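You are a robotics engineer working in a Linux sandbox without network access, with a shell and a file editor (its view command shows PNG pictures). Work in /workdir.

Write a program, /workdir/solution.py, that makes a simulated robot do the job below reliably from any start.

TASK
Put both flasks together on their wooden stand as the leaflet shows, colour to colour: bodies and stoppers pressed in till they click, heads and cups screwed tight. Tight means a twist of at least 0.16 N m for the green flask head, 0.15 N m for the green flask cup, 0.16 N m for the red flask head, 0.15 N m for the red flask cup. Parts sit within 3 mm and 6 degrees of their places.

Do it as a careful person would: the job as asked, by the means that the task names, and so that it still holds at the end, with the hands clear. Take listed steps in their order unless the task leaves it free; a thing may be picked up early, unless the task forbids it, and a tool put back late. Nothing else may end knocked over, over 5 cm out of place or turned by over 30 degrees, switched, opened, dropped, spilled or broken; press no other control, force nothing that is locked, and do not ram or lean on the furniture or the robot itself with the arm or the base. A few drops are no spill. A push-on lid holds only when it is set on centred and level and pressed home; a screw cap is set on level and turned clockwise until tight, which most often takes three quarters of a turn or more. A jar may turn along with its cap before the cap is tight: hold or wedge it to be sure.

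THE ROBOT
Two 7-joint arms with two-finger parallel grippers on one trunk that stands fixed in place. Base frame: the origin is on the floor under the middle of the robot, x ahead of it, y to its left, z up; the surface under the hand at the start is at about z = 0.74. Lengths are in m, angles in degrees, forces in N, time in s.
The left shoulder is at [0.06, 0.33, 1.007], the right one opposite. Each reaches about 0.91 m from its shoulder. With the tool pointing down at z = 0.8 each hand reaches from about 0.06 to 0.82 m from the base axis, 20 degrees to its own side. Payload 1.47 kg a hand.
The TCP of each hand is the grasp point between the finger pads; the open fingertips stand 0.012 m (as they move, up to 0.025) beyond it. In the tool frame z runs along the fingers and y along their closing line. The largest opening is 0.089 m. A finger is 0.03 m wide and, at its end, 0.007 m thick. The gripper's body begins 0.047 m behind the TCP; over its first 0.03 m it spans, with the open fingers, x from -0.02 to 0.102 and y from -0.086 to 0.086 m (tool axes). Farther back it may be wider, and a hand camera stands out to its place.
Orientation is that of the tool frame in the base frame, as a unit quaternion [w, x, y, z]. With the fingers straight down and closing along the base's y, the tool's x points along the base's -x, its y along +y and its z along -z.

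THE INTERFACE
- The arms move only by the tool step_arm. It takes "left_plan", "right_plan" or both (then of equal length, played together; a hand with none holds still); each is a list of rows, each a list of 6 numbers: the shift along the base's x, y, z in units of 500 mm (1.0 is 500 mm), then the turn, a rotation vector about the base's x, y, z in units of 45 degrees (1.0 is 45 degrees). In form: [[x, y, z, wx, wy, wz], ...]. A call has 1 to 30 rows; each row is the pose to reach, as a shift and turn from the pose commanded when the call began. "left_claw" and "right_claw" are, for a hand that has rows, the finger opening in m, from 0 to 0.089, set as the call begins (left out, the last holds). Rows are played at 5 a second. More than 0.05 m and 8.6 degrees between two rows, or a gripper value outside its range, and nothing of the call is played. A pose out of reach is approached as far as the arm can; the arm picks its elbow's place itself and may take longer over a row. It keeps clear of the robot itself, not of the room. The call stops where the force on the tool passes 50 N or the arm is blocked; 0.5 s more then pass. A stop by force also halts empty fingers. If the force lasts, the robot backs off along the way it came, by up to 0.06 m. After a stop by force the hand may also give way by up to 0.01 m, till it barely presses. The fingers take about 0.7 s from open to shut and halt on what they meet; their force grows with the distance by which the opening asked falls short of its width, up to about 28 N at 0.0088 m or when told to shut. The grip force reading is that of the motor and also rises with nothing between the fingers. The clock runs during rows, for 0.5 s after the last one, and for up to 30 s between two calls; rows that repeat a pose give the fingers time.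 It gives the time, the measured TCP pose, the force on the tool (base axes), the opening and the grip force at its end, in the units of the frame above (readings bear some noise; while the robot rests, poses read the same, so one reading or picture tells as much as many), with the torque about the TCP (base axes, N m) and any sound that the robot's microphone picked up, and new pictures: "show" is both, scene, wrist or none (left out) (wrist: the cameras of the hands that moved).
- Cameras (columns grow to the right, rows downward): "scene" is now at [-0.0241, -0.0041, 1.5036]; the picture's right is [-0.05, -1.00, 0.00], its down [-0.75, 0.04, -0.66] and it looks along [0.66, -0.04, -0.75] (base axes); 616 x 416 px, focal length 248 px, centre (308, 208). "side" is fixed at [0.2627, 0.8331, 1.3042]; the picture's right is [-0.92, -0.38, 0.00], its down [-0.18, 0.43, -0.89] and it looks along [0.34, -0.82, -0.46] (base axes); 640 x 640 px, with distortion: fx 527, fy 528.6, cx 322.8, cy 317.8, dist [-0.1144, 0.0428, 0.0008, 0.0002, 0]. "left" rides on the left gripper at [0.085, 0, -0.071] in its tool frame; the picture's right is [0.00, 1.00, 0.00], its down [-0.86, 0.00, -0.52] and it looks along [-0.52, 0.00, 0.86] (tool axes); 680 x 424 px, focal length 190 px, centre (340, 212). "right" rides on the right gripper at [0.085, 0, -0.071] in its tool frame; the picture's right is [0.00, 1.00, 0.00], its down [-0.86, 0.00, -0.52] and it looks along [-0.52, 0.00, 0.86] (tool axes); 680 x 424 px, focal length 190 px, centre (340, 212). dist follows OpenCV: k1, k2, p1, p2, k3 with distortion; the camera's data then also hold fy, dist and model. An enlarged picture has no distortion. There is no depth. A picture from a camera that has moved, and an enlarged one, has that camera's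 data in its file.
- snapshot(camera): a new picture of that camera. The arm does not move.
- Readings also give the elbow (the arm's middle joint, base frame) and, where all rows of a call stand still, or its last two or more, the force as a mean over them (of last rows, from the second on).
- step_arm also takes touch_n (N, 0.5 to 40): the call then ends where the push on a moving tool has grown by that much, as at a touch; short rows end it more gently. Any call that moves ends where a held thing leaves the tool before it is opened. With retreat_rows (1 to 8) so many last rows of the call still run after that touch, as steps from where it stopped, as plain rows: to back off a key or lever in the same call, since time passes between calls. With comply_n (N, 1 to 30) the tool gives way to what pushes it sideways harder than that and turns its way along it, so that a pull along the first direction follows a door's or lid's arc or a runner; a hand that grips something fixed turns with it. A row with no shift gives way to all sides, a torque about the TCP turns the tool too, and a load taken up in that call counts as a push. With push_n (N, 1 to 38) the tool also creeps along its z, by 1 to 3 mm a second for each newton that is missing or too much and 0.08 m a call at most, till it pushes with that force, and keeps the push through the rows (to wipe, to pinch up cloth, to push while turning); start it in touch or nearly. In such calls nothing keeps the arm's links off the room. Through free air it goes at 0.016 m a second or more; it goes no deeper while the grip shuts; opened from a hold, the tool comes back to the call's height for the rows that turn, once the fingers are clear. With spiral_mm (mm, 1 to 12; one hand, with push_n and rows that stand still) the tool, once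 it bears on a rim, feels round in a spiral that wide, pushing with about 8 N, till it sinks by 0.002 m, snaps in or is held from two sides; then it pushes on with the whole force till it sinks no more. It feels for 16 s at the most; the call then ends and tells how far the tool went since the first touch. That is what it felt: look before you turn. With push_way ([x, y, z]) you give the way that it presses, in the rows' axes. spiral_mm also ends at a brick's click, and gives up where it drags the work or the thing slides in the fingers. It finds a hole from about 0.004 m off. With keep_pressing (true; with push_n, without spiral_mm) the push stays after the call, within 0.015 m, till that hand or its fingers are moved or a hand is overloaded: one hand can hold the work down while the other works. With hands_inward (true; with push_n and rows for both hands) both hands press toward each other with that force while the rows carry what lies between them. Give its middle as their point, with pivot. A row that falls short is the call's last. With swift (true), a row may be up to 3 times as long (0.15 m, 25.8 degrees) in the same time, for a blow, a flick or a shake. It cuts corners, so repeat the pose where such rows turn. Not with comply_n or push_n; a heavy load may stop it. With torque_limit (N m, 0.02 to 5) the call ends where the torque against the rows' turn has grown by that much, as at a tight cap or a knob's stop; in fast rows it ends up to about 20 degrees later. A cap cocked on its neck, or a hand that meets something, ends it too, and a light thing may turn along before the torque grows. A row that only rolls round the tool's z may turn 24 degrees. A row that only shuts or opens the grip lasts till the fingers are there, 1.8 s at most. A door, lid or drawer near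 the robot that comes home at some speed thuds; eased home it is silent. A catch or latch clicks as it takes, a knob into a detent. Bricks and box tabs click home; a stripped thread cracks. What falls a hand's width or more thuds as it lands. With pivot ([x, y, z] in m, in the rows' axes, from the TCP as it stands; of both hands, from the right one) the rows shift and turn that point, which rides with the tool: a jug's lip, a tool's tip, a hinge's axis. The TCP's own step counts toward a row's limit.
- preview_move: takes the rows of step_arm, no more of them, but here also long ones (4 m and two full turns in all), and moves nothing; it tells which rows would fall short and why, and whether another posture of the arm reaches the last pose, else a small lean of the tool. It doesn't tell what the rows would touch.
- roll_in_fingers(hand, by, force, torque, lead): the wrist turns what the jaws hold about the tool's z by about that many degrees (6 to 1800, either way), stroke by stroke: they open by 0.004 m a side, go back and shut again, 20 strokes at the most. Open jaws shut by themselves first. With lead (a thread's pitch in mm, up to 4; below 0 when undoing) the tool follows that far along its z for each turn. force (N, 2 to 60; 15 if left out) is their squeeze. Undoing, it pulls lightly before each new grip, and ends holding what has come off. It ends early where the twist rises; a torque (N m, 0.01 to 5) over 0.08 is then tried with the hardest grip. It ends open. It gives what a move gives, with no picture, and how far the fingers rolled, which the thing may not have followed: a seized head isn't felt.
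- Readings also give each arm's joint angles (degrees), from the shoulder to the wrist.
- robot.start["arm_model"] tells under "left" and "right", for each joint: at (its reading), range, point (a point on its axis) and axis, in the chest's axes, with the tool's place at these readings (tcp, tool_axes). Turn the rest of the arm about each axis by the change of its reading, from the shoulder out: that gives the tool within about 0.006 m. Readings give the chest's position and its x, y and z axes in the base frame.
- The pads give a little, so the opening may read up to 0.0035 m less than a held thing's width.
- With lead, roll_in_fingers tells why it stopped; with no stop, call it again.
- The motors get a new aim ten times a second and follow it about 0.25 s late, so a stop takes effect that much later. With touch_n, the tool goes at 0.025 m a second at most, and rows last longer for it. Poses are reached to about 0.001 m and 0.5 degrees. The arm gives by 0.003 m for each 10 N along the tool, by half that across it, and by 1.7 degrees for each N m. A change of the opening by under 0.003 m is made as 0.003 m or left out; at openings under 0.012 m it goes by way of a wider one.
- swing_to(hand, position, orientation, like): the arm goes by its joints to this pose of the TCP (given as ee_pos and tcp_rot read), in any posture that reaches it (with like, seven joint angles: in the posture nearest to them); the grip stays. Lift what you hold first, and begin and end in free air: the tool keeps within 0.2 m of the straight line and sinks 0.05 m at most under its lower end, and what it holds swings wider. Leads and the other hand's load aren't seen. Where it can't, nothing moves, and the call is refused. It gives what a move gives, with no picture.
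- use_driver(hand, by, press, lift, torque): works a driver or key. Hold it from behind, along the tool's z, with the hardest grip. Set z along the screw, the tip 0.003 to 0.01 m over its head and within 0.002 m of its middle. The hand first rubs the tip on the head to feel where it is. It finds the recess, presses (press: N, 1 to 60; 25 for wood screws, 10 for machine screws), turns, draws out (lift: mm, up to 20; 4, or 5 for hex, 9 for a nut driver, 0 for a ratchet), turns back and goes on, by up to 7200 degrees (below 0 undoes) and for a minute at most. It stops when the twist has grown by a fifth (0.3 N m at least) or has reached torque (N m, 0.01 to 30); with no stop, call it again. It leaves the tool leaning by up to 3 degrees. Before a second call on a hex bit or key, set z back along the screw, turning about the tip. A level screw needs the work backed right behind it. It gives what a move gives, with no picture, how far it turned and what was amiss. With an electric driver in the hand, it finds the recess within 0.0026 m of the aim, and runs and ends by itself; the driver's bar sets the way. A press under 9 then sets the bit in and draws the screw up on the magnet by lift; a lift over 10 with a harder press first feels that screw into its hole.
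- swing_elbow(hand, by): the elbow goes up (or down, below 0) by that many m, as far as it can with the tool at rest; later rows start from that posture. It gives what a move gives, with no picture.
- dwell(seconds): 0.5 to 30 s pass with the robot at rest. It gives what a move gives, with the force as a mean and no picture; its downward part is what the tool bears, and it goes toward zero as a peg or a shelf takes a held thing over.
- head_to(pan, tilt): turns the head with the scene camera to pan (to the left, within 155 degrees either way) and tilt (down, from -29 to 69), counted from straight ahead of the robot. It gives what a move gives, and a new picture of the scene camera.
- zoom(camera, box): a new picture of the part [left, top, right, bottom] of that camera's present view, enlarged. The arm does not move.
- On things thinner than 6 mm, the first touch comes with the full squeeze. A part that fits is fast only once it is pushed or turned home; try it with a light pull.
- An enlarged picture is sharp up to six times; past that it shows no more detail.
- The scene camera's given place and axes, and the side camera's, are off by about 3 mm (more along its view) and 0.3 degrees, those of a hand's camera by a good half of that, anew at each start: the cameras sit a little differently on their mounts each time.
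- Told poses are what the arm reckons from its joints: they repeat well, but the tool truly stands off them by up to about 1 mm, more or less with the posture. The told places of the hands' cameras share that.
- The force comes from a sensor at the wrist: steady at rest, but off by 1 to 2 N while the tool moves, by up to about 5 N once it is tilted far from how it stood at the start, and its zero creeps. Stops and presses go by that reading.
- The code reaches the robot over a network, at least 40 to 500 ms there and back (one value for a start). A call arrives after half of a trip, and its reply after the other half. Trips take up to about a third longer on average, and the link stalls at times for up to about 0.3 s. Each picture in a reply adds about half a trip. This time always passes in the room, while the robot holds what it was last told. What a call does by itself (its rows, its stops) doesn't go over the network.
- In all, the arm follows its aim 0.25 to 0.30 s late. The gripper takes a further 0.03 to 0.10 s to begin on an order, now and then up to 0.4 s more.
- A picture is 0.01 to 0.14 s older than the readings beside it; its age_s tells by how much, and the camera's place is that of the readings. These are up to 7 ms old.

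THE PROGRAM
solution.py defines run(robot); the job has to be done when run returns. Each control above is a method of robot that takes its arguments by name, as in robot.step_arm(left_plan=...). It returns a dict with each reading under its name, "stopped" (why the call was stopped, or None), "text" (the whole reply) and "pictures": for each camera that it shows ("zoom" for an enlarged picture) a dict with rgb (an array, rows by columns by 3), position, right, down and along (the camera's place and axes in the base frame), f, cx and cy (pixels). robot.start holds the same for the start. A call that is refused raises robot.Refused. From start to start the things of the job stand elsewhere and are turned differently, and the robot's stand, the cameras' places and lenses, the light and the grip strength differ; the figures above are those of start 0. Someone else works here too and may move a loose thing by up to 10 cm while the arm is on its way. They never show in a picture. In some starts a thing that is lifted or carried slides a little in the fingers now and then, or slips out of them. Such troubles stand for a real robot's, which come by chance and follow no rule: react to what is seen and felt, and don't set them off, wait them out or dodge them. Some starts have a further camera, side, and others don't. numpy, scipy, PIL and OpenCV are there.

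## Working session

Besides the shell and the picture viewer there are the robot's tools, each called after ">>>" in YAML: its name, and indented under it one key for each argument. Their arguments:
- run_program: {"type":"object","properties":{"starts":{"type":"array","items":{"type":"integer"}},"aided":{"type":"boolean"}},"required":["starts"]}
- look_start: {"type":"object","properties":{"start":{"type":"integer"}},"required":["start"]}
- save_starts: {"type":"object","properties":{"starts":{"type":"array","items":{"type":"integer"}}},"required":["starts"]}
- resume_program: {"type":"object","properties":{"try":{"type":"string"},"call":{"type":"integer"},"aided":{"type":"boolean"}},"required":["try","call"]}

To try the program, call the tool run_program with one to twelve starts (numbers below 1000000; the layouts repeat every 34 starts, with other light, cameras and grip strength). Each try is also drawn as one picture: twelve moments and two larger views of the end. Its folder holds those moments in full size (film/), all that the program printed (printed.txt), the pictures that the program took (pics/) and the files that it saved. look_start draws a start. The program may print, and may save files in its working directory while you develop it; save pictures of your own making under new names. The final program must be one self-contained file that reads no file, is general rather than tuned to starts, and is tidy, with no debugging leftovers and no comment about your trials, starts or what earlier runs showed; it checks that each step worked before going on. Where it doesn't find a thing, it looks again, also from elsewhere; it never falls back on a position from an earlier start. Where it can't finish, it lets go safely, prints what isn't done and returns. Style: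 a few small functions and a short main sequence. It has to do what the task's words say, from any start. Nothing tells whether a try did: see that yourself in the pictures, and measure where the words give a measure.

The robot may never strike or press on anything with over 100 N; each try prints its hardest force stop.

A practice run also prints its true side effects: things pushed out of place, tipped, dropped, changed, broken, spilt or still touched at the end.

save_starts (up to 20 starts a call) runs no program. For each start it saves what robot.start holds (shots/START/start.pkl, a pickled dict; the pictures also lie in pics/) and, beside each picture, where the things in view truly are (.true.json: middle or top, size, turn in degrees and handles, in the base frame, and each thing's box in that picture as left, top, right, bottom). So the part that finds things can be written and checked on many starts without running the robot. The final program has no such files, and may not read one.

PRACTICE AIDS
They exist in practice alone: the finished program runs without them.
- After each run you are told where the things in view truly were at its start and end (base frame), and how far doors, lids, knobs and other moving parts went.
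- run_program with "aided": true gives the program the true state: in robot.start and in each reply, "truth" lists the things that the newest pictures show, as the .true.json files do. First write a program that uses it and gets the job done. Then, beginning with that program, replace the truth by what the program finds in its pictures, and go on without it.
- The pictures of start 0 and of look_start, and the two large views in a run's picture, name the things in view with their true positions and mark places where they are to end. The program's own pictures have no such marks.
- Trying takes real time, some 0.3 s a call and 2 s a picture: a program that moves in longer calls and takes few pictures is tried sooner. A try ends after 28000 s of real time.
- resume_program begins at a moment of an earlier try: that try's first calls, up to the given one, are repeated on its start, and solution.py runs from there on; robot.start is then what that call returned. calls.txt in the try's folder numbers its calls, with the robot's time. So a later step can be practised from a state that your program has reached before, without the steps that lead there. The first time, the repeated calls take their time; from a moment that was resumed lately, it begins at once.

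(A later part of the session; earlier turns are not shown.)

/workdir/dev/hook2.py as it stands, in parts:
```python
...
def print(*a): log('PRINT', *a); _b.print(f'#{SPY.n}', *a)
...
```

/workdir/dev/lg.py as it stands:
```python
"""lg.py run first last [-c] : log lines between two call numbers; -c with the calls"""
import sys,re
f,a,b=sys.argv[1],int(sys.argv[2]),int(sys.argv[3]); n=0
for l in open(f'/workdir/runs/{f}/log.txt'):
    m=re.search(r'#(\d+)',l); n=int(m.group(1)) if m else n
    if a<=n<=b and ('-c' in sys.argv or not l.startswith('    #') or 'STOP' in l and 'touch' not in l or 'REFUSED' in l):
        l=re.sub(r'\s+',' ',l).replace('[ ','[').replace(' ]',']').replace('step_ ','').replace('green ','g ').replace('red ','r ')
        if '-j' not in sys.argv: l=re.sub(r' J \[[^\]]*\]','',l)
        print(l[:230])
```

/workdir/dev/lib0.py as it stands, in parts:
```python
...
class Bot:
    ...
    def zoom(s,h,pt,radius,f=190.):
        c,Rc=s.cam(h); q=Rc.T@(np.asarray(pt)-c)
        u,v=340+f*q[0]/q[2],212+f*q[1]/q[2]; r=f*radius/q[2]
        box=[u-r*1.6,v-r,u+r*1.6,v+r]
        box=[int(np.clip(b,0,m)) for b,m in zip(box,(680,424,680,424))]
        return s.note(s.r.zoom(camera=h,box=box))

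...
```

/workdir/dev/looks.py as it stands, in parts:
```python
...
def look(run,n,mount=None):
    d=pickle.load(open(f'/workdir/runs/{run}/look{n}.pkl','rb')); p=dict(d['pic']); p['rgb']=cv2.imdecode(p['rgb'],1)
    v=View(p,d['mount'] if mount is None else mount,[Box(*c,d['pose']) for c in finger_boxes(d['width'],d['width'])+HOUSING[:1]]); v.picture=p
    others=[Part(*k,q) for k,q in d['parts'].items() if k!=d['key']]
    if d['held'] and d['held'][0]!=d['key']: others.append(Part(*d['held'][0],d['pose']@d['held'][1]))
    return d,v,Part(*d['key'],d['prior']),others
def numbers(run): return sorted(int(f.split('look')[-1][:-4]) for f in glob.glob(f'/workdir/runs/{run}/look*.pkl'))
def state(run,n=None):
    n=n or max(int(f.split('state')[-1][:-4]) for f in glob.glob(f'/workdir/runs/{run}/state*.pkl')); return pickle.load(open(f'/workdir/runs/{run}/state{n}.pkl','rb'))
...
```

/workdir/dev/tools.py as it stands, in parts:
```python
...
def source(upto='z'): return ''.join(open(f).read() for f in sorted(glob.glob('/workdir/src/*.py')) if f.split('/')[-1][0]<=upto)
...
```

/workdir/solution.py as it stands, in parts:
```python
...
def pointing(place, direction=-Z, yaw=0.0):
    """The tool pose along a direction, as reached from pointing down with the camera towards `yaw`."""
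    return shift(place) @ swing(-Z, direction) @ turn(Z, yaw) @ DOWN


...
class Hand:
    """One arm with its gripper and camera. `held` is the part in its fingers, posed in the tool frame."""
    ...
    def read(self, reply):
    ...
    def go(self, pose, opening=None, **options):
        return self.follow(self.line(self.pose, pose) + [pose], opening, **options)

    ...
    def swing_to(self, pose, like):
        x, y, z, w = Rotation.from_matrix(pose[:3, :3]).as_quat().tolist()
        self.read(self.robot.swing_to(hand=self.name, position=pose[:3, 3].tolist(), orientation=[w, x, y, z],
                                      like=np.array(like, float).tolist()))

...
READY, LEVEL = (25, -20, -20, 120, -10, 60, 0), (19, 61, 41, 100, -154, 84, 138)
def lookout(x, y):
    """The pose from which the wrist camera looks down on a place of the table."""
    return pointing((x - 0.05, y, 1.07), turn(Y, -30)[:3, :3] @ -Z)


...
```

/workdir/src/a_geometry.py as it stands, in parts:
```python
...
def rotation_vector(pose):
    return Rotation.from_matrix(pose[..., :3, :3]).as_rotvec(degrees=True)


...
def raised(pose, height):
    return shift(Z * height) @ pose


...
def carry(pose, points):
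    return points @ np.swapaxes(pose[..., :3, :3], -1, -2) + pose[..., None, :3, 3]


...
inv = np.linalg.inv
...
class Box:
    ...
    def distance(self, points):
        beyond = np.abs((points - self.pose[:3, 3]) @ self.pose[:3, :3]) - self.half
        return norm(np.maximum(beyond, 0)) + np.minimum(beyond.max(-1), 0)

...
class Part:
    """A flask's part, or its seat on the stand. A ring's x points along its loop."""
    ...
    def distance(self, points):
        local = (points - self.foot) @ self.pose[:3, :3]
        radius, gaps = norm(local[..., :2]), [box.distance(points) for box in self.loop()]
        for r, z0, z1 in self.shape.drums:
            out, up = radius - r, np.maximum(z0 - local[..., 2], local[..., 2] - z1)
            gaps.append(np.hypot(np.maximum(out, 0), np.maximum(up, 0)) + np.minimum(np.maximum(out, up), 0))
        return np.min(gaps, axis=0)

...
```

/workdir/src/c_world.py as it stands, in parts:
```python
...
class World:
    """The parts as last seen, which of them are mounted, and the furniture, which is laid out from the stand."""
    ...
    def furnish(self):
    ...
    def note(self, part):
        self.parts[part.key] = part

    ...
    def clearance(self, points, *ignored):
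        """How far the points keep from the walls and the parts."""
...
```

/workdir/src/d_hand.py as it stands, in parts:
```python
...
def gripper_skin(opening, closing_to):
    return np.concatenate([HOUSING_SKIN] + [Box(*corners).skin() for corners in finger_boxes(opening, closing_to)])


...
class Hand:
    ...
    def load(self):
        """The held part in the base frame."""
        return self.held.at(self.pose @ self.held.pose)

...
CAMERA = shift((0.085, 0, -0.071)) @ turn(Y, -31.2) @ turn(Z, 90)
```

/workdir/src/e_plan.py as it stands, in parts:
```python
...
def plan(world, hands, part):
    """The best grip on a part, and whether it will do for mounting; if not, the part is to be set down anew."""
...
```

```bash
cd /workdir; cat dev/t_ident.py dev/t_plan.py dev/tools.py dev/truth.py; ls runs/020_start0 | head -30; ls runs/020_start0 | wc -l; ls shots
```

```text
import sys,os; os.environ['OMP_NUM_THREADS']='1'
sys.path.insert(0,'/workdir/dev')
from tools import *
ns={}; exec(source('d'),ns); globals().update(ns)
def load(f,tags=('survey',)):
    d=pickle.load(open(f,'rb')); w=World()
    for k,p in d['seats'].items():
        if k[1]=='seat': w.note(Part(*k,p))
    w.furnish(); views=[]
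    for v in d['views']:
        if v['tag'] in tags and v['point'] is not None:
            p=dict(v['pic']); p['rgb']=cv2.imdecode(p['rgb'],1)
            vv=View(p,v['mount'],[Box(*c,v['pose']) for c in finger_boxes(v['width'],v['width'])+HOUSING[:1]]); vv.picture=p; views.append(vv)
    return d,w,views
if __name__=='__main__':
  for f in sys.argv[1:]:
    d,w,views=load(f); T=truths(d['truth']); t0=time.process_time()
    log=[]; sight=w.sight
    def spy(*a):
        r=list(sight(*a)); log.extend(r); return r
    w.sight=spy
    miss=w.identify(views,[Part(c,k) for c in SIDES for k in STEPS])
    print(f,len(views),'views %.0f s'%(time.process_time()-t0),'missing',[str(m) for m in miss])
    for k,(c,tilt,yaw) in sorted(T.items()):
        if k[1]=='seat': continue
        here=best([(s,p) for s,p in log if norm((p.middle-c)[:2])<0.02+0.02*(k[1]=='body')])
        right=next((s for s,p in here if p.kind==k[1] and abs(p.tilt-tilt)<14),0)
        wrong=next(((s,p) for s,p in here if not(p.kind==k[1] and abs(p.tilt-tilt)<25)),None)
        p=w.parts.get(k)
        err=(p.middle-c)*1e3 if p else None
        bad=p is None or norm(err)>3.5 or abs(p.tilt-tilt)>4 or (wrong and right-wrong[0]<0.15) or right<0.7
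        if bad or '-v' in os.environ.get('V',''): print('   ',k,'tilt %.0f'%tilt,'got',p and '%.0f'%p.tilt,err,'right %.2f'%right,'wrong',wrong and '%.2f %s %.0f'%(wrong[0],wrong[1].kind,wrong[1].tilt))
import sys,os; os.environ['OMP_NUM_THREADS']='1'
sys.path.insert(0,'/workdir/dev')
from tools import *
from truth import truth
ns={}; exec(source('e'),ns); globals().update(ns)
class R:
    def __init__(s,st): s.start=st
    def preview_move(s,**k): return dict(text='every row is in reach')
def world_of(s,rng):
    T=truths(truth(s)); w=World()
    for k,(c,t,y) in T.items():
        if k[1]=='seat': w.note(Part(*k,shift([c[0],c[1],STAND])))
    w.furnish(); late=[]
    for k,(c,t,y) in sorted(T.items(),key=lambda kv:kv[1][1]):
        if k[1]=='seat': continue
        p=Part(*k); opts=[]
        for h in ((y-90,y+90) if t>70 and t<110 and k[1]=="body" else range(0,360,10) if t else [0]):
            pose=shift(c)@turn(Z,h)@turn(Y,t)@turn(Z,y-h)@shift(-Z*p.shape.height/2); q=p.at(pose)
            opts.append((abs(w.hover(q))+max(0,-w.clearance(q.skin()))+rng.random()*0.0005,q))
        q=min(opts,key=lambda o:o[0])[1]; w.note(q.at(raised(q.pose,-w.hover(q))))
    return w
if __name__=='__main__':
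  for s in map(int,sys.argv[1:]):
    rng=np.random.default_rng(s); w=world_of(s,rng); r=R(pickle.load(open(f'shots/{s}/start.pkl','rb'))); hands=[Hand(r,'left'),Hand(r,'right')]
    for h in hands: h.pose=pointing([0.33,max(0.42*h.side,w.origin[1,3]-0.46),1.03])
    out=[]; t0=time.process_time()
    for kind in STEPS:
        for col in SIDES:
            if (col,kind) not in w.parts: out.append(f'{col[0]}-{kind}:UNKNOWN'); p=Part(col,kind); w.note(w.seated(p)); w.mounted.add(p.key); continue
            txt=''
            for it in range(5):
                p=w.parts[col,kind]
                try: g,direct=plan(w,hands,p)
                except Trouble as e: txt+=f' FAIL(t{p.tilt:.0f} {p.middle*1e3})'; break
                tilt=angle(g.pose[:3,2],-Z); odd=f'{"" if can_take(w,g,0.006) else "!"}{"" if g.opening-g.width>0.01 else "n"}'
                if direct:
                    if tilt>25 or odd or p.tilt>25: txt+=f' {g.hand.name[0].upper()}{tilt:.0f}{odd}'
                    break
                poses,drop=put_downs(w,g.hand,g.held,g.width); q=next(poses); n=p.at(raised(q,-drop)@g.held.pose)
                txt+=f' {g.hand.name[0]}[{p.tilt:.0f}>{n.tilt:.0f} {tilt:.0f}/{angle(q[:3,2],-Z):.0f}{odd}{" d%.0f"%(drop*1e3) if drop else ""}]'; w.note(n)
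            else: txt+=' LOOP'
            w.note(w.seated(p)); w.mounted.add(p.key)
            if kind in('head','cup'):
                hs=sorted(hands,key=lambda h:h.effort(pointing(w.parts[p.key].middle)))
                try:
                    hp=holding_pose(w,hs[1],w.parts[col,'body']); a=heading(hp[:3,2])*hs[1].side; d=90-angle(hp[:3,2],-Z)
                    if round(a)!=-10 or d>1: txt+=f' hold{a:.0f}/{d:.0f}'
                except Trouble: txt+=' NOHOLD'
            if txt: out.append(f'{col[0]}-{kind}{txt}')
    print(s,'%.0fs'%(time.process_time()-t0),'; '.join(out),flush=True)
import glob,pickle,time,sys
sys.path.insert(0,'/workdir/dev')
def source(upto='z'): return ''.join(open(f).read() for f in sorted(glob.glob('/workdir/src/*.py')) if f.split('/')[-1][0]<=upto)
import numpy as np, cv2
from rect import grid
np.set_printoptions(precision=1,suppress=True,linewidth=220,legacy='1.25')
def key(name): return ('green' if 'green' in name or 'small' in name else 'red'),name.split()[-1]
def truths(T):
    out={}
    for n,t in (T.items() if isinstance(T,dict) else [(t['name'],t) for t in T]):
        c=np.array(t['centre'])
        if n=='flask stand':
            for col,sg in(('green',1),('red',-1)): out[col,'seat']=(c+[0,.06*sg,.0065],0,0)
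        elif key(n)[1] in('boot','body','ring','strainer','head','stopper','cup'):
            if 'ring' in n: c=c-0.0085*np.array([np.cos(np.radians(t['yaw'])),np.sin(np.radians(t['yaw'])),0])
            out[key(n)]=(c,t['tilt'],t['yaw'])
    return out
def overlay(ns,pic,parts,view=None,others=(),crop=None,scale=1,size=340):
    v=view or ns['View'](pic); im=(255*(pic['rgb']/255.)**(1/1.4)).astype(np.uint8)
    if crop is not None:
        u=v.project(crop[0]); r=crop[1]*v.focal/((crop[0]-v.eye)@v.pose[:3,2]); scale=size/2/r; off=size/2-u*scale
        im=cv2.warpAffine(im,np.array([[scale,0,off[0]],[0,scale,off[1]]]),(size,size),flags=cv2.INTER_CUBIC)
    else: im=cv2.resize(im,None,fx=scale,fy=scale,interpolation=cv2.INTER_CUBIC); off=(scale-1)/2
    for p in parts:
        for u in ns['outline'](p,v,[o for o in list(parts)+list(others) if o is not p])[1]: cv2.circle(im,tuple(np.round((u*scale+off)*16).astype(int)),14,(0,255,255),-1,cv2.LINE_AA,4)
    return im
import json,glob,pickle
def truth(s):
    T={}
    for f in glob.glob(f'/workdir/shots/{s}/pics/*.true.json'):
        for t in json.load(open(f))['things']: T[t['name']]=t
    return T
calls.txt
film
film.png
log.txt
look10.pkl
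look103.pkl
look111.pkl
look117.pkl
look118.pkl
look12.pkl
look123.pkl
look134.pkl
look138.pkl
look14.pkl
look144.pkl
look145.pkl
look150.pkl
look16.pkl
look161.pkl
look165.pkl
look172.pkl
look173.pkl
look179.pkl
look18.pkl
look183.pkl
look190.pkl
look191.pkl
look196.pkl
look200.pkl
look206.pkl
167
0
1
10
11
12
13
14
15
16
17
18
19
2
20
21
22
23
24
25
26
27
28
29
3
30
31
32
33
4
5
6
7
8
9
```

View /workdir/start0/pics/000_scene.png

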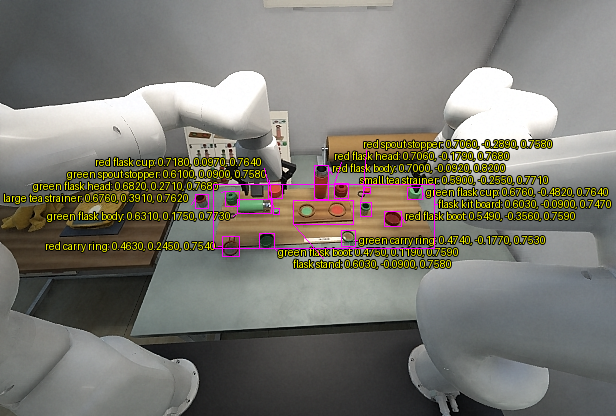

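```bash
cd /workdir; cat runs/020_start0/calls.txt | head -30; ls runs/020_start0/pics | head; cat start0/pics/000_left.json; python3 - <<'E'
import sys; sys.path.insert(0,'dev')
from looks import *
for run in ('020_start0','020_start9'):
  for n in numbers(run)[::6]:
    d,v,p,o=look(run,n,np.eye(4))
    rel=inv(d['pose']@CAMERA)@v.pose
    print(run,n,(v.eye-(d['pose']@CAMERA)[:3,3])*1e3, np.round(rotation_vector(rel),3).tolist(), d['pic'].keys() if n<11 else '')
E
```

```text
1 4.4 s swing_to
2 7.6 s swing_to
3 8.7 s step_arm
4 9.8 s step_arm
5 9.9 s zoom
6 10.2 s zoom
7 13.8 s step_arm
8 18.5 s step_arm
9 19.8 s step_arm
10 19.9 s zoom
11 24.4 s step_arm
12 24.6 s zoom
13 29.1 s step_arm
14 29.2 s zoom
15 33.6 s step_arm
16 33.8 s zoom
17 35.5 s step_arm
18 35.6 s zoom
19 39.1 s step_arm
20 42.8 s step_arm
21 42.9 s zoom
22 47.3 s step_arm
23 47.5 s zoom
24 51.9 s step_arm
25 52.0 s zoom
26 56.5 s step_arm
27 56.7 s zoom
28 58.3 s step_arm
29 58.5 s zoom
30 61.2 s step_arm
000_left.json
000_left.png
000_right.json
000_right.png
000_scene.json
000_scene.png
000_side.json
000_side.png
006_zoom.json
006_zoom.png
{"position": [0.3698, 0.0872, 1.1089], "right": [-0.0016, 1.0, 0.0013], "down": [0.8557, 0.0008, 0.5175], "along": [0.5175, 0.002, -0.8557], "f": 189.5, "cx": 340.0, "cy": 212.0, "age_s": 0.02}020_start0 10 [ 0.6 -0.1 -0.4] [0.071, 0.0, -0.046] dict_keys(['position', 'right', 'down', 'along', 'f', 'cx', 'cy', 'age_s', 'rgb'])
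020_start0 23 [-0.1  1.3  1.1] [0.027, -0.043, 0.017] 
020_start0 70 [ 0.2  0.2 -0.4] [0.067, 0.034, -0.13] 
020_start0 95 [-0.6  1.4  0.9] [0.138, -0.023, 0.025] 
020_start0 134 [-0.8  1.4  0.7] [0.068, -0.012, -0.003] 
020_start0 165 [-0.9  1.5  1. ] [0.213, 0.055, -0.062] 
020_start0 191 [-0.8  0.9  0.8] [-0.205, -0.045, -0.038] 
020_start0 214 [-0.5  1.2  0.8] [0.164, 0.056, -0.023] 
020_start0 235 [-0.7  1.4  1.3] [0.119, 0.057, 0.075] 
020_start0 254 [-0.3  1.4  0.8] [0.064, -0.05, -0.023] 
020_start0 273 [-0.8  1.6  1.6] [0.184, -0.053, -0.151] 
020_start0 294 [-0.7  1.1  0.6] [0.077, -0.038, -0.153] 
020_start0 313 [-0.6  1.5  1.1] [0.114, -0.039, -0.072] 
020_start0 342 [-0.7  1.7  0.9] [0.116, 0.03, 0.01] 
020_start0 370 [-0.4  1.8  0.6] [0.033, -0.042, 0.01] 
020_start0 408 [-0.7  1.3  1.2] [0.161, -0.058, -0.035] 
020_start0 442 [ 0.5 -0.4  0.1] [0.19, -0.152, 0.012] 
020_start9 10 [ 0.3 -0.  -0.5] [-0.018, 0.011, -0.081] dict_keys(['position', 'right', 'down', 'along', 'f', 'cx', 'cy', 'age_s', 'rgb'])
020_start9 23 [-0.9 -0.2  0.4] [0.091, -0.017, 0.08] 
020_start9 68 [ 0.3  0.1 -0.8] [-0.038, -0.127, -0.092] 
020_start9 93 [0.1 0.1 0.5] [0.003, -0.102, -0.118] 
020_start9 131 [ 0.1  0.5 -0.7] [0.087, -0.064, -0.096] 
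020_start9 164 [-1.3 -0.1  0.6] [0.147, 0.027, 0.02] 
020_start9 196 [ 0.1  0.1 -0.5] [0.079, -0.062, -0.122] 
020_start9 225 [ 0.4  0.1 -0.9] [-0.002, -0.013, -0.039] 
020_start9 253 [-1.2 -0.6  0.4] [0.122, -0.082, -0.034] 
020_start9 287 [-0.8 -0.5  0.8] [0.102, 0.017, -0.04] 
020_start9 315 [ 0.5  0.3 -0.2] [-0.011, -0.03, -0.056] 
```

```bash
cd /workdir; python3 dev/looks.py 020_start0 212 214 217 347 -p; python3 dev/lg.py 020_start0 195 230
```

```text
 #196 locate r ring 0.75 moved [0.3 0.4 0.6] [603.5 -147.1 887.1] t0.4 y-90 ERR [-0.8 1.4 0.1] t0 y-92.0 
 mount g strainer (after #197, t324) 
 pick g strainer (after #197, t324) 
 plan right direct=True cost 7 pitch 0 tilt 0 yaw 45 gap 9 roomy=True 0.3s 
 #200 inspect g strainer [142. 34. 30.8 29.7] moved [-2.3 -1.1 -0.] [589.3 -253.6 771.] t0.0 ERR [-0.7 1.4 0.] t0 
 plan right direct=True cost 2 pitch 0 tilt 0 yaw 45 gap 9 roomy=True 0.3s 
 set_in right (after #204, t334) 
 #206 locate g strainer 1.17 moved [-0.9 1. 2.2] [601.4 -26.7 922.6] t2.4 ERR [-0.6 1.3 0.6] t2 
 #207 locate g body 0.97 moved [0.6 -0.1 0.4] [603.1 -28.2 825.5] t0.3 ERR [-0.9 1.8 -0.5] t0 
 check right g strainer (after #210, t344) 
 #212 locate g strainer 1.63 moved [0.4 0.7 3.1] [603.8 -27.4 877.3] t0.2 ERR [-0.2 2.6 2.3] t0 
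 #214 locate g strainer 1.57 moved [-0.1 1.4 2.9] [603.3 -26.7 877.1] t0.2 ERR [-0.7 3.3 2.1] t0 
 #217 locate g strainer 1.53 moved [0.7 -0.3 2.9] [604.1 -28.4 877.1] t0.5 ERR [0.1 1.6 2.1] t0 
PRINT g strainer: it is not in its place 
 mount g strainer (after #218, t360) 
 pick g strainer (after #218, t360) 
 plan right direct=True cost 10 pitch 0 tilt 1 yaw 0 gap 9 roomy=True 0.5s 
 #221 locate g strainer 1.60 moved [0. 0.3 0.6] [604.1 -28. 877.7] t0.5 ERR [0.1 2. 2.7] t0 
 #221 inspect g strainer [160.3 154.4] moved [0. 0.3 0.6] [604.1 -28. 877.7] t0.5 ERR [0.1 2. 2.7] t0 
 plan right direct=True cost 11 pitch 0 tilt 1 yaw 0 gap 9 roomy=True 0.3s 
 set_in right (after #225, t371) 
 #227 locate g strainer 1.29 moved [-0.2 2. -0.6] [603.5 -26.6 920.4] t0.6 ERR [0.5 2.4 2.4] t1 
 #228 locate g body 0.98 moved [-0.5 0.4 0.3] [602.9 -27.7 825.5] t0.3 ERR [-1.1 1.3 -0.5] t0 
```

View /tmp/o.png

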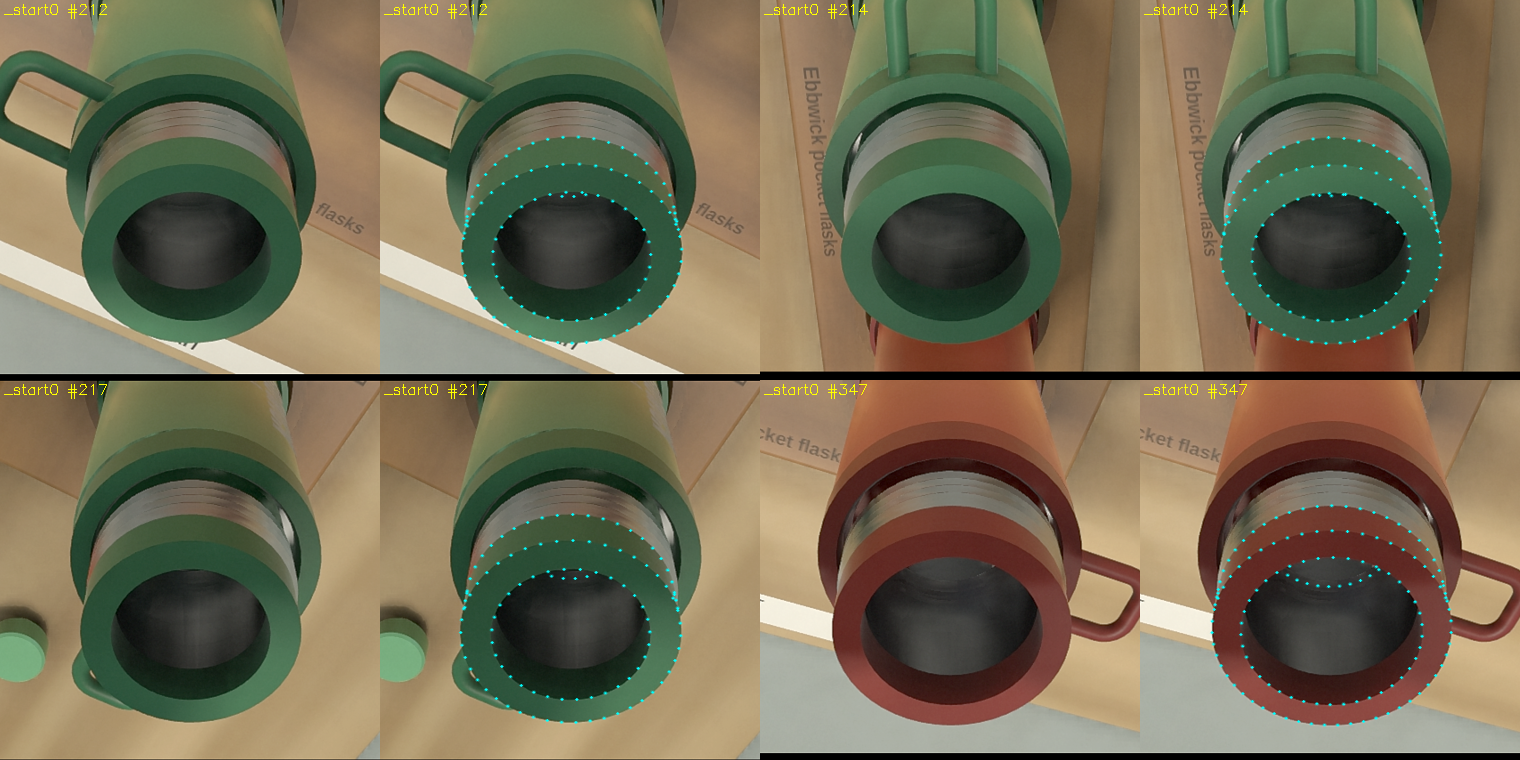

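```bash
cd /workdir; grep -n "press" runs/020_start0/log.txt runs/020_start9/log.txt; python3 dev/lg.py 020_start0 118 135 -c;  python3 dev/lg.py 020_start0 145 162 -c
```

```text
runs/020_start0/log.txt:136:  press right green body (after #121, t207)
runs/020_start0/log.txt:170:  press right red body (after #148, t242)
runs/020_start0/log.txt:491:  press right red stopper (after #394, t713)
runs/020_start9/log.txt:136:  press left green body (after #119, t198)
runs/020_start9/log.txt:190:  press right red body (after #162, t263)
runs/020_start9/log.txt:356:  press right red stopper (after #276, t508)
 #118 locate g boot 1.06 moved [-1.1 0.7 0.2] [602.2 -28.9 770.7] t0.1 ERR [-0.8 1.1 -0.3] t0 
 #119 t204 r plan=2 [602.2 -31.5 910.4] F [-0.2 0. -0.8] Tz 0.00 w 38.1 
 #120 t206 r plan=2 touch_n=4 [602.6 -31. 891.3] F [0.5 0.3 0.1] Tz -0.01 w 38.1 STOP stopped in row 2 (right hand): the force on the tool changed 
 #121 t207 r plan=1 claw=0.0561 [602.4 -31. 890.9] F [-0.1 0.1 0.3] Tz -0.01 w 56.3 
 press right g body (after #121, t207) 
 #122 t209 r plan=4 claw=0.06 [601.9 -29.5 939.7] F [-0.2 0.1 0.3] Tz 0.00 w 60.5 
 #123 locate g body 1.07 moved [-0.3 0.3 1.5] [601.9 -28.5 828.1] t0.2 ERR [-0.1 1.5 1.1] t0 
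 #124 t210 r plan=2 claw=0.0272 [602.4 -27.9 924.9] F [-0.1 0.1 0.3] Tz 0.00 w 27.2 
 #125 t212 r plan=2 touch_n=4 [602.8 -28.7 914.5] F [-0.2 -0.2 0.8] Tz 0.01 w 27.2 STOP stopped in row 2 (right hand): the force on the tool changed 
 #126 t213 r plan=1 [602.4 -28.5 914.4] F [0.1 -0.3 4.2] Tz 0.01 w 27.2 
 #127 t214 r plan=1 [602.5 -28.2 914.4] F [-0.1 -0.5 7.8] Tz 0.00 w 27.2 
 #128 t214 r plan=1 [603. -28.2 914.3] F [-0.6 -0.4 11.3] Tz 0.01 w 27.5 
 #129 t215 r plan=1 [602.4 -27.8 914.3] F [-0.2 -0.9 14.3] Tz -0.01 w 27.5 
 #130 t216 r plan=1 [602.8 -27.9 914.1] F [-0.7 -0.5 17.5] Tz -0.01 w 28.2 
 #131 t218 r plan=1 [602.3 -28.6 913.4] F [0.3 -0.5 17.2] Tz 0.01 w 22.7 heard: snap 
 #132 t219 r plan=2 [601.8 -28.9 914.1] F [0. 0.2 0.3] Tz 0.00 w 26.9 STOP stopped in row 2 (right hand): the held thing left the tool; 
 check right g body (after #132, t219) 
 #133 t220 r plan=4 claw=0.07 [602.7 -28.8 935.7] F [0. -0.1 0.] Tz 0.00 w 70.1 
 #134 locate g body 1.05 moved [-0.3 0.9 1.7] [602. -28. 826.8] t0.2 ERR [-1. 2. 0.8] t0 
 #135 t224 r plan=12 [329. -419.9 1030.1] F [0.1 0.2 0.2] Tz 0.00 w 70.1 
 mount r body (after #135, t224) 
 pick r body (after #135, t224) 
 #145 locate r boot 1.35 moved [0.8 0.2 0.1] [603.2 -148. 771.5] t0.0 ERR [-0.8 2. 0.5] t0 
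 #146 t239 r plan=2 [602.5 -150.8 928.7] F [-0.2 0.2 -1.2] Tz -0.01 w 44.2 
 #147 t241 r plan=2 touch_n=4 [602.9 -150.4 908.5] F [0.3 0.3 0.3] Tz 0.00 w 44.2 STOP stopped in row 2 (right hand): the force on the tool changed 
 #148 t242 r plan=1 claw=0.0622 [602.9 -150.4 908.5] F [0. 0.3 0.3] Tz 0.00 w 62.4 
 press right r body (after #148, t242) 
 #149 t244 r plan=4 claw=0.06 [603.4 -148.3 958.3] F [0.1 0.1 0.4] Tz 0.00 w 59.2 
 #150 locate r body 1.05 moved [-0.5 -0.3 0.7] [602.7 -148.3 837.1] t0.2 ERR [-0.3 1.7 1.1] t0 
 #151 t246 r plan=2 claw=0.0332 [602.4 -148.3 942.6] F [-0.1 0.2 0.1] Tz 0.01 w 33.3 
 #152 t247 r plan=2 touch_n=4 [603.3 -147.7 932.1] F [0.2 0.2 1.2] Tz 0.00 w 33.3 STOP stopped in row 2 (right hand): the force on the tool changed 
 #153 t248 r plan=1 [603.7 -147.9 932.] F [-0.1 0.5 4.6] Tz 0.00 w 33.3 
 #154 t249 r plan=1 [603.9 -148.1 931.7] F [-0.3 0.3 8.1] Tz 0.00 w 33.3 
 #155 t250 r plan=1 [603.9 -147.9 931.6] F [-0.4 0.1 11.6] Tz -0.01 w 33.6 
 #156 t250 r plan=1 [603.2 -148.3 931.5] F [0. 0.2 14.9] Tz 0.00 w 33.9 
 #157 t252 r plan=1 [603.8 -148.5 930.9] F [-0.5 -0.8 19.1] Tz 0.00 w 33.9 
 #158 t253 r plan=1 [603.9 -149.9 930.2] F [0. -2.4 20.4] Tz 0.02 w 30.4 heard: snap 
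 #159 t254 r plan=2 [603.3 -148. 931.8] F [0.2 0.3 0.1] Tz 0.00 w 33.3 STOP stopped in row 2 (right hand): the held thing left the tool; 
 check right r body (after #159, t254) 
 #160 t256 r plan=4 claw=0.07 [603.5 -147.9 954.3] F [0.1 0.4 0.1] Tz -0.01 w 70.1 
 #161 locate r body 1.03 moved [0.1 0.9 0.8] [603.3 -147.1 835.8] t0.2 ERR [-0.7 1.9 0.8] t0 
 #162 t259 r plan=10 [329.6 -419.9 1029.8] F [-0.1 0.4 0.1] Tz 0.00 w 70.1 
 mount g ring (after #162, t259) 
 pick g ring (after #162, t259) 
```

```bash
cd /workdir; cat > /tmp/t1.py <<'E'
def run(robot):
    np.set_printoptions(precision=2, suppress=True, linewidth=200)
    for name in ('left','right'):
        h = Hand(robot, name)
        p = robot.start['pictures'][name]
        print(name, 'start', (np.array(p['position']) - (h.pose @ CAMERA)[:3, 3]) * 1e3)
        h.swing_to(lookout(0.55, 0.15 * h.side), READY)
        for yaw in (0, 90, -90):
            h.go(pointing((0.5, 0.25 * h.side, 0.95), -Z, yaw))
            for i in range(2):
                r = robot.zoom(camera=name, box=[300, 180, 380, 240])
                if i == 0 and yaw == 0 and name == 'left': print(list(r.keys()), r['text'], r.get('left_tcp_rot'))
                p = r['pictures']['zoom']; before = h.pose
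                if 'left_ee_pos' in r: h.read(r)
                axes = np.column_stack([p[n] for n in ('right', 'down', 'along')])
                print(name, yaw, (h.place - before[:3, 3]) * 1e3, (np.array(p['position']) - (h.pose @ CAMERA)[:3, 3]) * 1e3, rotation_vector((h.pose @ CAMERA)[:3, :3].T @ axes))
        h.go(pointing((0.33, 0.42 * h.side, 1.03)))
E
python3 - <<'E'
import sys; sys.path.insert(0,'/workdir/dev')
from tools import source
open('/workdir/solution.py','w').write(source()+open('/tmp/t1.py').read())
E
```

```text
(no output)
```

>>> run_program:
  starts: [0]
  aided: true

```text
start 0: the program ran to its end; ended at 43 s after 24 calls; force stops 0; side effects: none; picture: runs/021_start0/film.png
truly, at the start (base frame, m): green flask boot middle [0.475, 0.119, 0.759], turned -178.0 degrees; green carry ring middle [0.474, -0.177, 0.753], turned -163.0 degrees; small tea strainer middle [0.59, -0.255, 0.771], turned -94.0 degrees; red flask boot middle [0.549, -0.356, 0.759], turned -126.0 degrees; red carry ring middle [0.463, 0.245, 0.754], turned -3.0 degrees; large tea strainer middle [0.676, 0.391, 0.762], turned -140.0 degrees; green flask body middle [0.631, 0.175, 0.773], turned -76.0 degrees; green flask head middle [0.682, 0.271, 0.768], turned -123.0 degrees; green spout stopper middle [0.61, 0.09, 0.758], turned 104.0 degrees; green flask cup middle [0.676, -0.482, 0.764], turned 57.0 degrees; red flask body middle [0.7, -0.092, 0.82], turned -4.0 degrees; red flask head middle [0.706, -0.179, 0.768], turned -25.0 degrees; red spout stopper middle [0.706, -0.289, 0.758], turned 31.0 degrees; red flask cup middle [0.718, 0.097, 0.764], turned 119.0 degrees; flask stand middle [0.603, -0.09, 0.758], turned -90.0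 degrees; flask kit board middle [0.603, -0.09, 0.747], turned -90.0 degrees
truly, at the end (base frame, m): green flask boot middle [0.475, 0.119, 0.759], turned -178.0 degrees; green carry ring middle [0.474, -0.177, 0.753], turned -163.0 degrees; small tea strainer middle [0.59, -0.255, 0.771], turned -94.0 degrees; red flask boot middle [0.549, -0.356, 0.759], turned -126.0 degrees; red carry ring middle [0.463, 0.245, 0.754], turned -3.0 degrees; large tea strainer middle [0.676, 0.391, 0.762], turned -140.0 degrees; green flask body middle [0.631, 0.175, 0.773], turned -76.0 degrees; green flask head middle [0.682, 0.271, 0.768], turned -123.0 degrees; green spout stopper middle [0.61, 0.09, 0.758], turned 104.0 degrees; green flask cup middle [0.676, -0.482, 0.764], turned 57.0 degrees; red flask body middle [0.7, -0.092, 0.82], turned -4.0 degrees; red flask head middle [0.706, -0.179, 0.768], turned -25.0 degrees; red spout stopper middle [0.706, -0.289, 0.758], turned 31.0 degrees; red flask cup middle [0.718, 0.097, 0.764], turned 119.0 degrees
left start [-0.1  -0.03 -0.6 ]
['stopped', 'text', '7.07 times; it has an f, cx and cy of its own', 'truth', 'pictures'] 7.07 times; it has an f, cx and cy of its own None
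left 0 [0. 0. 0.] [ 0.34 -0.14 -0.67] [ 0.17 -0.01 -0.04]
left 0 [0. 0. 0.] [ 0.24 -0.24 -0.77] [ 0.17 -0.02 -0.04]
left 90 [0. 0. 0.] [ 0.18  0.1  -0.68] [ 0.07 -0.03 -0.08]
left 90 [0. 0. 0.] [ 0.28  0.1  -0.68] [ 0.08 -0.05 -0.06]
left -90 [0. 0. 0.] [ 0.2  -0.1  -0.42] [ 0.03 -0.   -0.1 ]
left -90 [0. 0. 0.] [ 0.3  -0.1  -0.42] [ 0.03  0.01 -0.13]
right start [-0.96  1.4   0.87]
right 0 [0. 0. 0.] [-0.48  1.21  1.04] [ 0.14  0.07 -0.  ]
right 0 [0. 0. 0.] [-0.58  1.41  1.14] [ 0.16  0.09 -0.  ]
right 90 [0. 0. 0.] [-0.4   1.1   1.04] [0.12 0.09 0.07]
right 90 [0. 0. 0.] [-0.4   1.1   1.04] [0.11 0.07 0.09]
right -90 [0. 0. 0.] [-0.42  1.1   1.08] [ 0.01 -0.03 -0.11]
right -90 [0. 0. 0.] [-0.42  1.1   1.08] [ 0.01 -0.02 -0.13]
```

```bash
cd /workdir; grep -n "PRINT" runs/020_start9/log.txt runs/020_start0/log.txt; python3 dev/lg.py 020_start9 215 245 -c | cut -c1-200 | head -40;  python3 dev/lg.py 020_start9 60 92 | cut -c1-200 | head -40
```

```text
runs/020_start9/log.txt:256:PRINT green strainer: there is no clear way for the right hand
runs/020_start9/log.txt:261:PRINT green strainer: there is no clear way for the right hand
runs/020_start9/log.txt:266:PRINT green strainer: there is no clear way for the right hand
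runs/020_start9/log.txt:271:PRINT green strainer: there is no clear way for the right hand
runs/020_start9/log.txt:276:PRINT green strainer: there is no clear way for the right hand
runs/020_start9/log.txt:420:PRINT Not done: green strainer, green head, green stopper, green cup
runs/020_start0/log.txt:259:PRINT green strainer: it is not in its place
runs/020_start0/log.txt:288:PRINT green strainer: it is not in its place
runs/020_start0/log.txt:327:PRINT green strainer: it is not in its place
runs/020_start0/log.txt:356:PRINT green strainer: it is not in its place
runs/020_start0/log.txt:390:PRINT green strainer: it is not in its place
runs/020_start0/log.txt:571:PRINT Not done: green strainer, green head, green stopper, green cup
 #215 preview right every row is in reach 
 plan right direct=False cost 57 pitch 60 tilt 25 yaw -90 gap 9 roomy=True 0.4s 
PRINT g strainer: there is no clear way for the right hand 
 mount r strainer (after #215, t342) 
 pick r strainer (after #215, t342) 
 #216 preview left every row is in reach 
 plan left direct=True cost 13 pitch 0 tilt 0 yaw -0 gap 9 roomy=True 0.3s 
 #217 t350 l plan=12 claw=0.0604 [716. 173.2 878.2] F [0. 0.1 0.7] Tz 0.00 w 60.0 
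 #218 inspect r strainer [146.9 36.6 33.9 30.7] moved [-0.5 -0.2 -0.] [714.9 172.7 771.] t0.1 ERR [-0.1 0.7 0.] t0 
 #219 preview left every row is in reach 
 plan left direct=True cost 13 pitch 0 tilt 0 yaw 0 gap 9 roomy=True 0.2s 
 #220 t353 l plan=2 claw=0.0604 [714. 172. 878.] F [-0.1 0.2 0.5] Tz 0.00 w 60.0 
 #221 t357 l plan=3 touch_n=5 [715.2 172.3 808.] F [-0.1 0.2 0.6] Tz 0.00 w 60.0 
 #222 t358 l plan=1 claw=0.0 [715.3 172.4 808.6] F [-0.6 0.1 3.1] Tz -0.01 w 42.9 
 set_in left (after #222, t358) 
 #223 t362 l plan=14 [603.4 0.6 977.3] F [-0.3 -0.1 0.4] Tz -0.01 w 42.9 
 #224 locate r strainer 1.25 moved [0.4 -0.1 0.7] [603.9 1.1 940.5] t0.4 ERR [0.9 0.1 1.5] t0 
 #225 locate r body 1.03 moved [0.2 0.1 0.2] [603.7 0.8 834.6] t0.2 ERR [0.7 0.8 -0.4] t0 
 #226 t364 l plan=2 [603.7 -0.1 968.3] F [-0.3 0. 0.4] Tz -0.01 w 42.9 
 #227 t366 l plan=2 touch_n=4 [603.9 0.5 930.8] F [-0.2 -0.1 1.1] Tz 0.00 w 42.9 STOP stopped in row 2 (left hand): the force on the tool changed 
 #228 t367 l plan=1 claw=0.0609 [603.9 0.5 930.7] F [-0.3 0. 0.6] Tz 0.00 w 60.9 
 check left r strainer (after #228, t367) 
 #229 t369 l plan=4 claw=0.07 [603.6 0.5 963.2] F [-0.4 -0.3 0.6] Tz -0.01 w 69.6 
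 #230 locate r strainer 1.69 moved [0. 0.5 2.5] [603.9 1.1 894.9] t0.3 ERR [0.9 0.1 1.9] t0 
 #231 t372 l plan=13 [330. 420.1 1029.9] F [-0.2 -0.1 0.6] Tz -0.01 w 69.6 
 mount r head (after #231, t372) 
 pick r head (after #231, t372) 
 #232 preview right every row is in reach 
 plan right direct=True cost 18 pitch 0 tilt 0 yaw 30 gap 9 roomy=True 0.4s 
 #233 t377 r plan=12 claw=0.072 [740.6 -243.9 848.9] F [-0.3 -0.2 0.1] Tz 0.01 w 70.5 
 #234 inspect r head [118.2 116.6 70.7 70.5 47.6] moved [-0.5 0.3 -0.] [740.7 -244.6 768.] t0.0 ERR [-1.3 0.4 0.] t0 
 #235 preview right every row is in reach 
 plan right direct=True cost 15 pitch 0 tilt 0 yaw 30 gap 9 roomy=True 0.2s 
 #236 t380 r plan=2 claw=0.072 [741.8 -245. 851.1] F [0. -0.5 -0.7] Tz 0.00 w 70.5 
 #237 t383 r plan=3 touch_n=5 [740.1 -244.7 779.3] F [-0.5 -0.4 -0.1] Tz 0.02 w 69.9 
 #238 t385 r plan=1 claw=0.0 [740.2 -244.8 779.4] F [-0.5 -0.4 0.2] Tz 0.02 w 52.8 
 set_in right (after #238, t385) 
 #239 t389 r plan=16 [603.2 0.6 956.6] F [-0.5 -0.6 -0.6] Tz 0.00 w 52.8 
 #240 locate r head 1.21 moved [-0.3 0.1 0.3] [603.3 0.9 945.5] t1.4 ERR [-1.7 -0.1 0.5] t1 
 #241 locate r body 0.74 moved [-2. -0.7 -0.] [601.9 -0.1 834.4] t0.1 ERR [-1.1 -0.1 -0.6] t0 
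 #61 inspect g boot [167.9 166.9 166.1 93.7 88.5] moved [-0.9 -0.3 -0.] [467.3 203.5 759.] t0.0 ERR [-0.7 0.5 0.] t0 
 plan left direct=True cost 2 pitch 0 tilt 0 yaw 0 gap 9 roomy=True 0.2s 
 set_in left (after #65, t116) 
 #67 locate g boot 1.44 moved [0.8 1.1 0.3] [604. 121.3 790.6] t0.2 ERR [-0. 0.3 0.6] t0 
 #68 locate g seat 1.47 moved [-0.4 0. 0.] [602.6 121.1 764.5] t0.0 
 check left g boot (after #71, t123) 
 #73 locate g boot 1.56 moved [0.1 -0.5 0.5] [602.7 120.6 771.4] t0.0 ERR [-0.3 0.6 0.4] t0 
 mount r boot (after #74, t128) 
 pick r boot (after #74, t128) 
 plan left direct=True cost 9 pitch 0 tilt 16 yaw -0 gap 9 roomy=True 0.3s 
 #77 inspect r boot [167.9 80. 77.5 75.9 73.1] moved [-0.5 -0.1 0.1] [456. 1.8 758.1] t16.4 ERR [0. 0.8 1.1] t16 
 plan left direct=True cost 9 pitch 0 tilt 16 yaw 0 gap 9 roomy=True 0.2s 
 set_in left (after #81, t139) 
 #83 locate r boot 1.45 moved [0.1 0.4 0.6] [602.1 0.8 789.4] t0.2 ERR [0.1 0.8 0.4] t0 
 #84 locate r seat 1.47 moved [0.7 0.9 0.1] [602.7 1.1 764.4] t0.1 
 check left r boot (after #87, t147) 
 #89 locate r boot 1.61 moved [0.4 -0.3 0.6] [603.1 0.8 771.4] t0.1 ERR [0.1 0.8 0.4] t0 
 mount g body (after #90, t152) 
 pick g body (after #90, t152) 
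 plan left direct=False cost 63 pitch 45 tilt 46 yaw -67 gap 9 roomy=True 0.4s 
```

```bash
cd /workdir; python3 - <<'E'
import sys; sys.path.insert(0,'dev')
from looks import *
st=state('020_start9',215); w=World()
for k,p in st['parts'].items(): w.note(Part(*k,p))
w.furnish(); w.mounted=st['mounted']
class R:
    def __init__(s,st): s.start=st
    def preview_move(s,**k): return dict(text='every row is in reach')
r=R(pickle.load(open('shots/9/start.pkl','rb'))); hands=[Hand(r,'left'),Hand(r,'right')]
for h in hands: h.pose=pointing([0.33,max(0.42*h.side,w.origin[1,3]-0.46),1.03])
p=w.parts['green','strainer']; print(p.middle,p.tilt,w.origin[:3,3])
g,ok=plan(w,hands,p)
sk=carry(raised(g.pose,.07),gripper_skin(0.089,0.089))
print([b.distance(sk).min()*1e3 for b in w.walls], w.clearance(sk))
sk=carry(raised(g.pose,.07),gripper_skin(g.opening,g.opening))
print([b.distance(sk).min()*1e3 for b in w.walls], w.clearance(sk))
E
```

```text
[ 0.6 -0.4  0.8] 84.78994897086345 [0.6 0.1 0.7]
[546.5986504317661, 147.27840665742417, 9.753589076000713] 0.009753589076000713
[545.1229904828375, 164.5739112592438, 9.753589076000713] 0.009753589076000713
```

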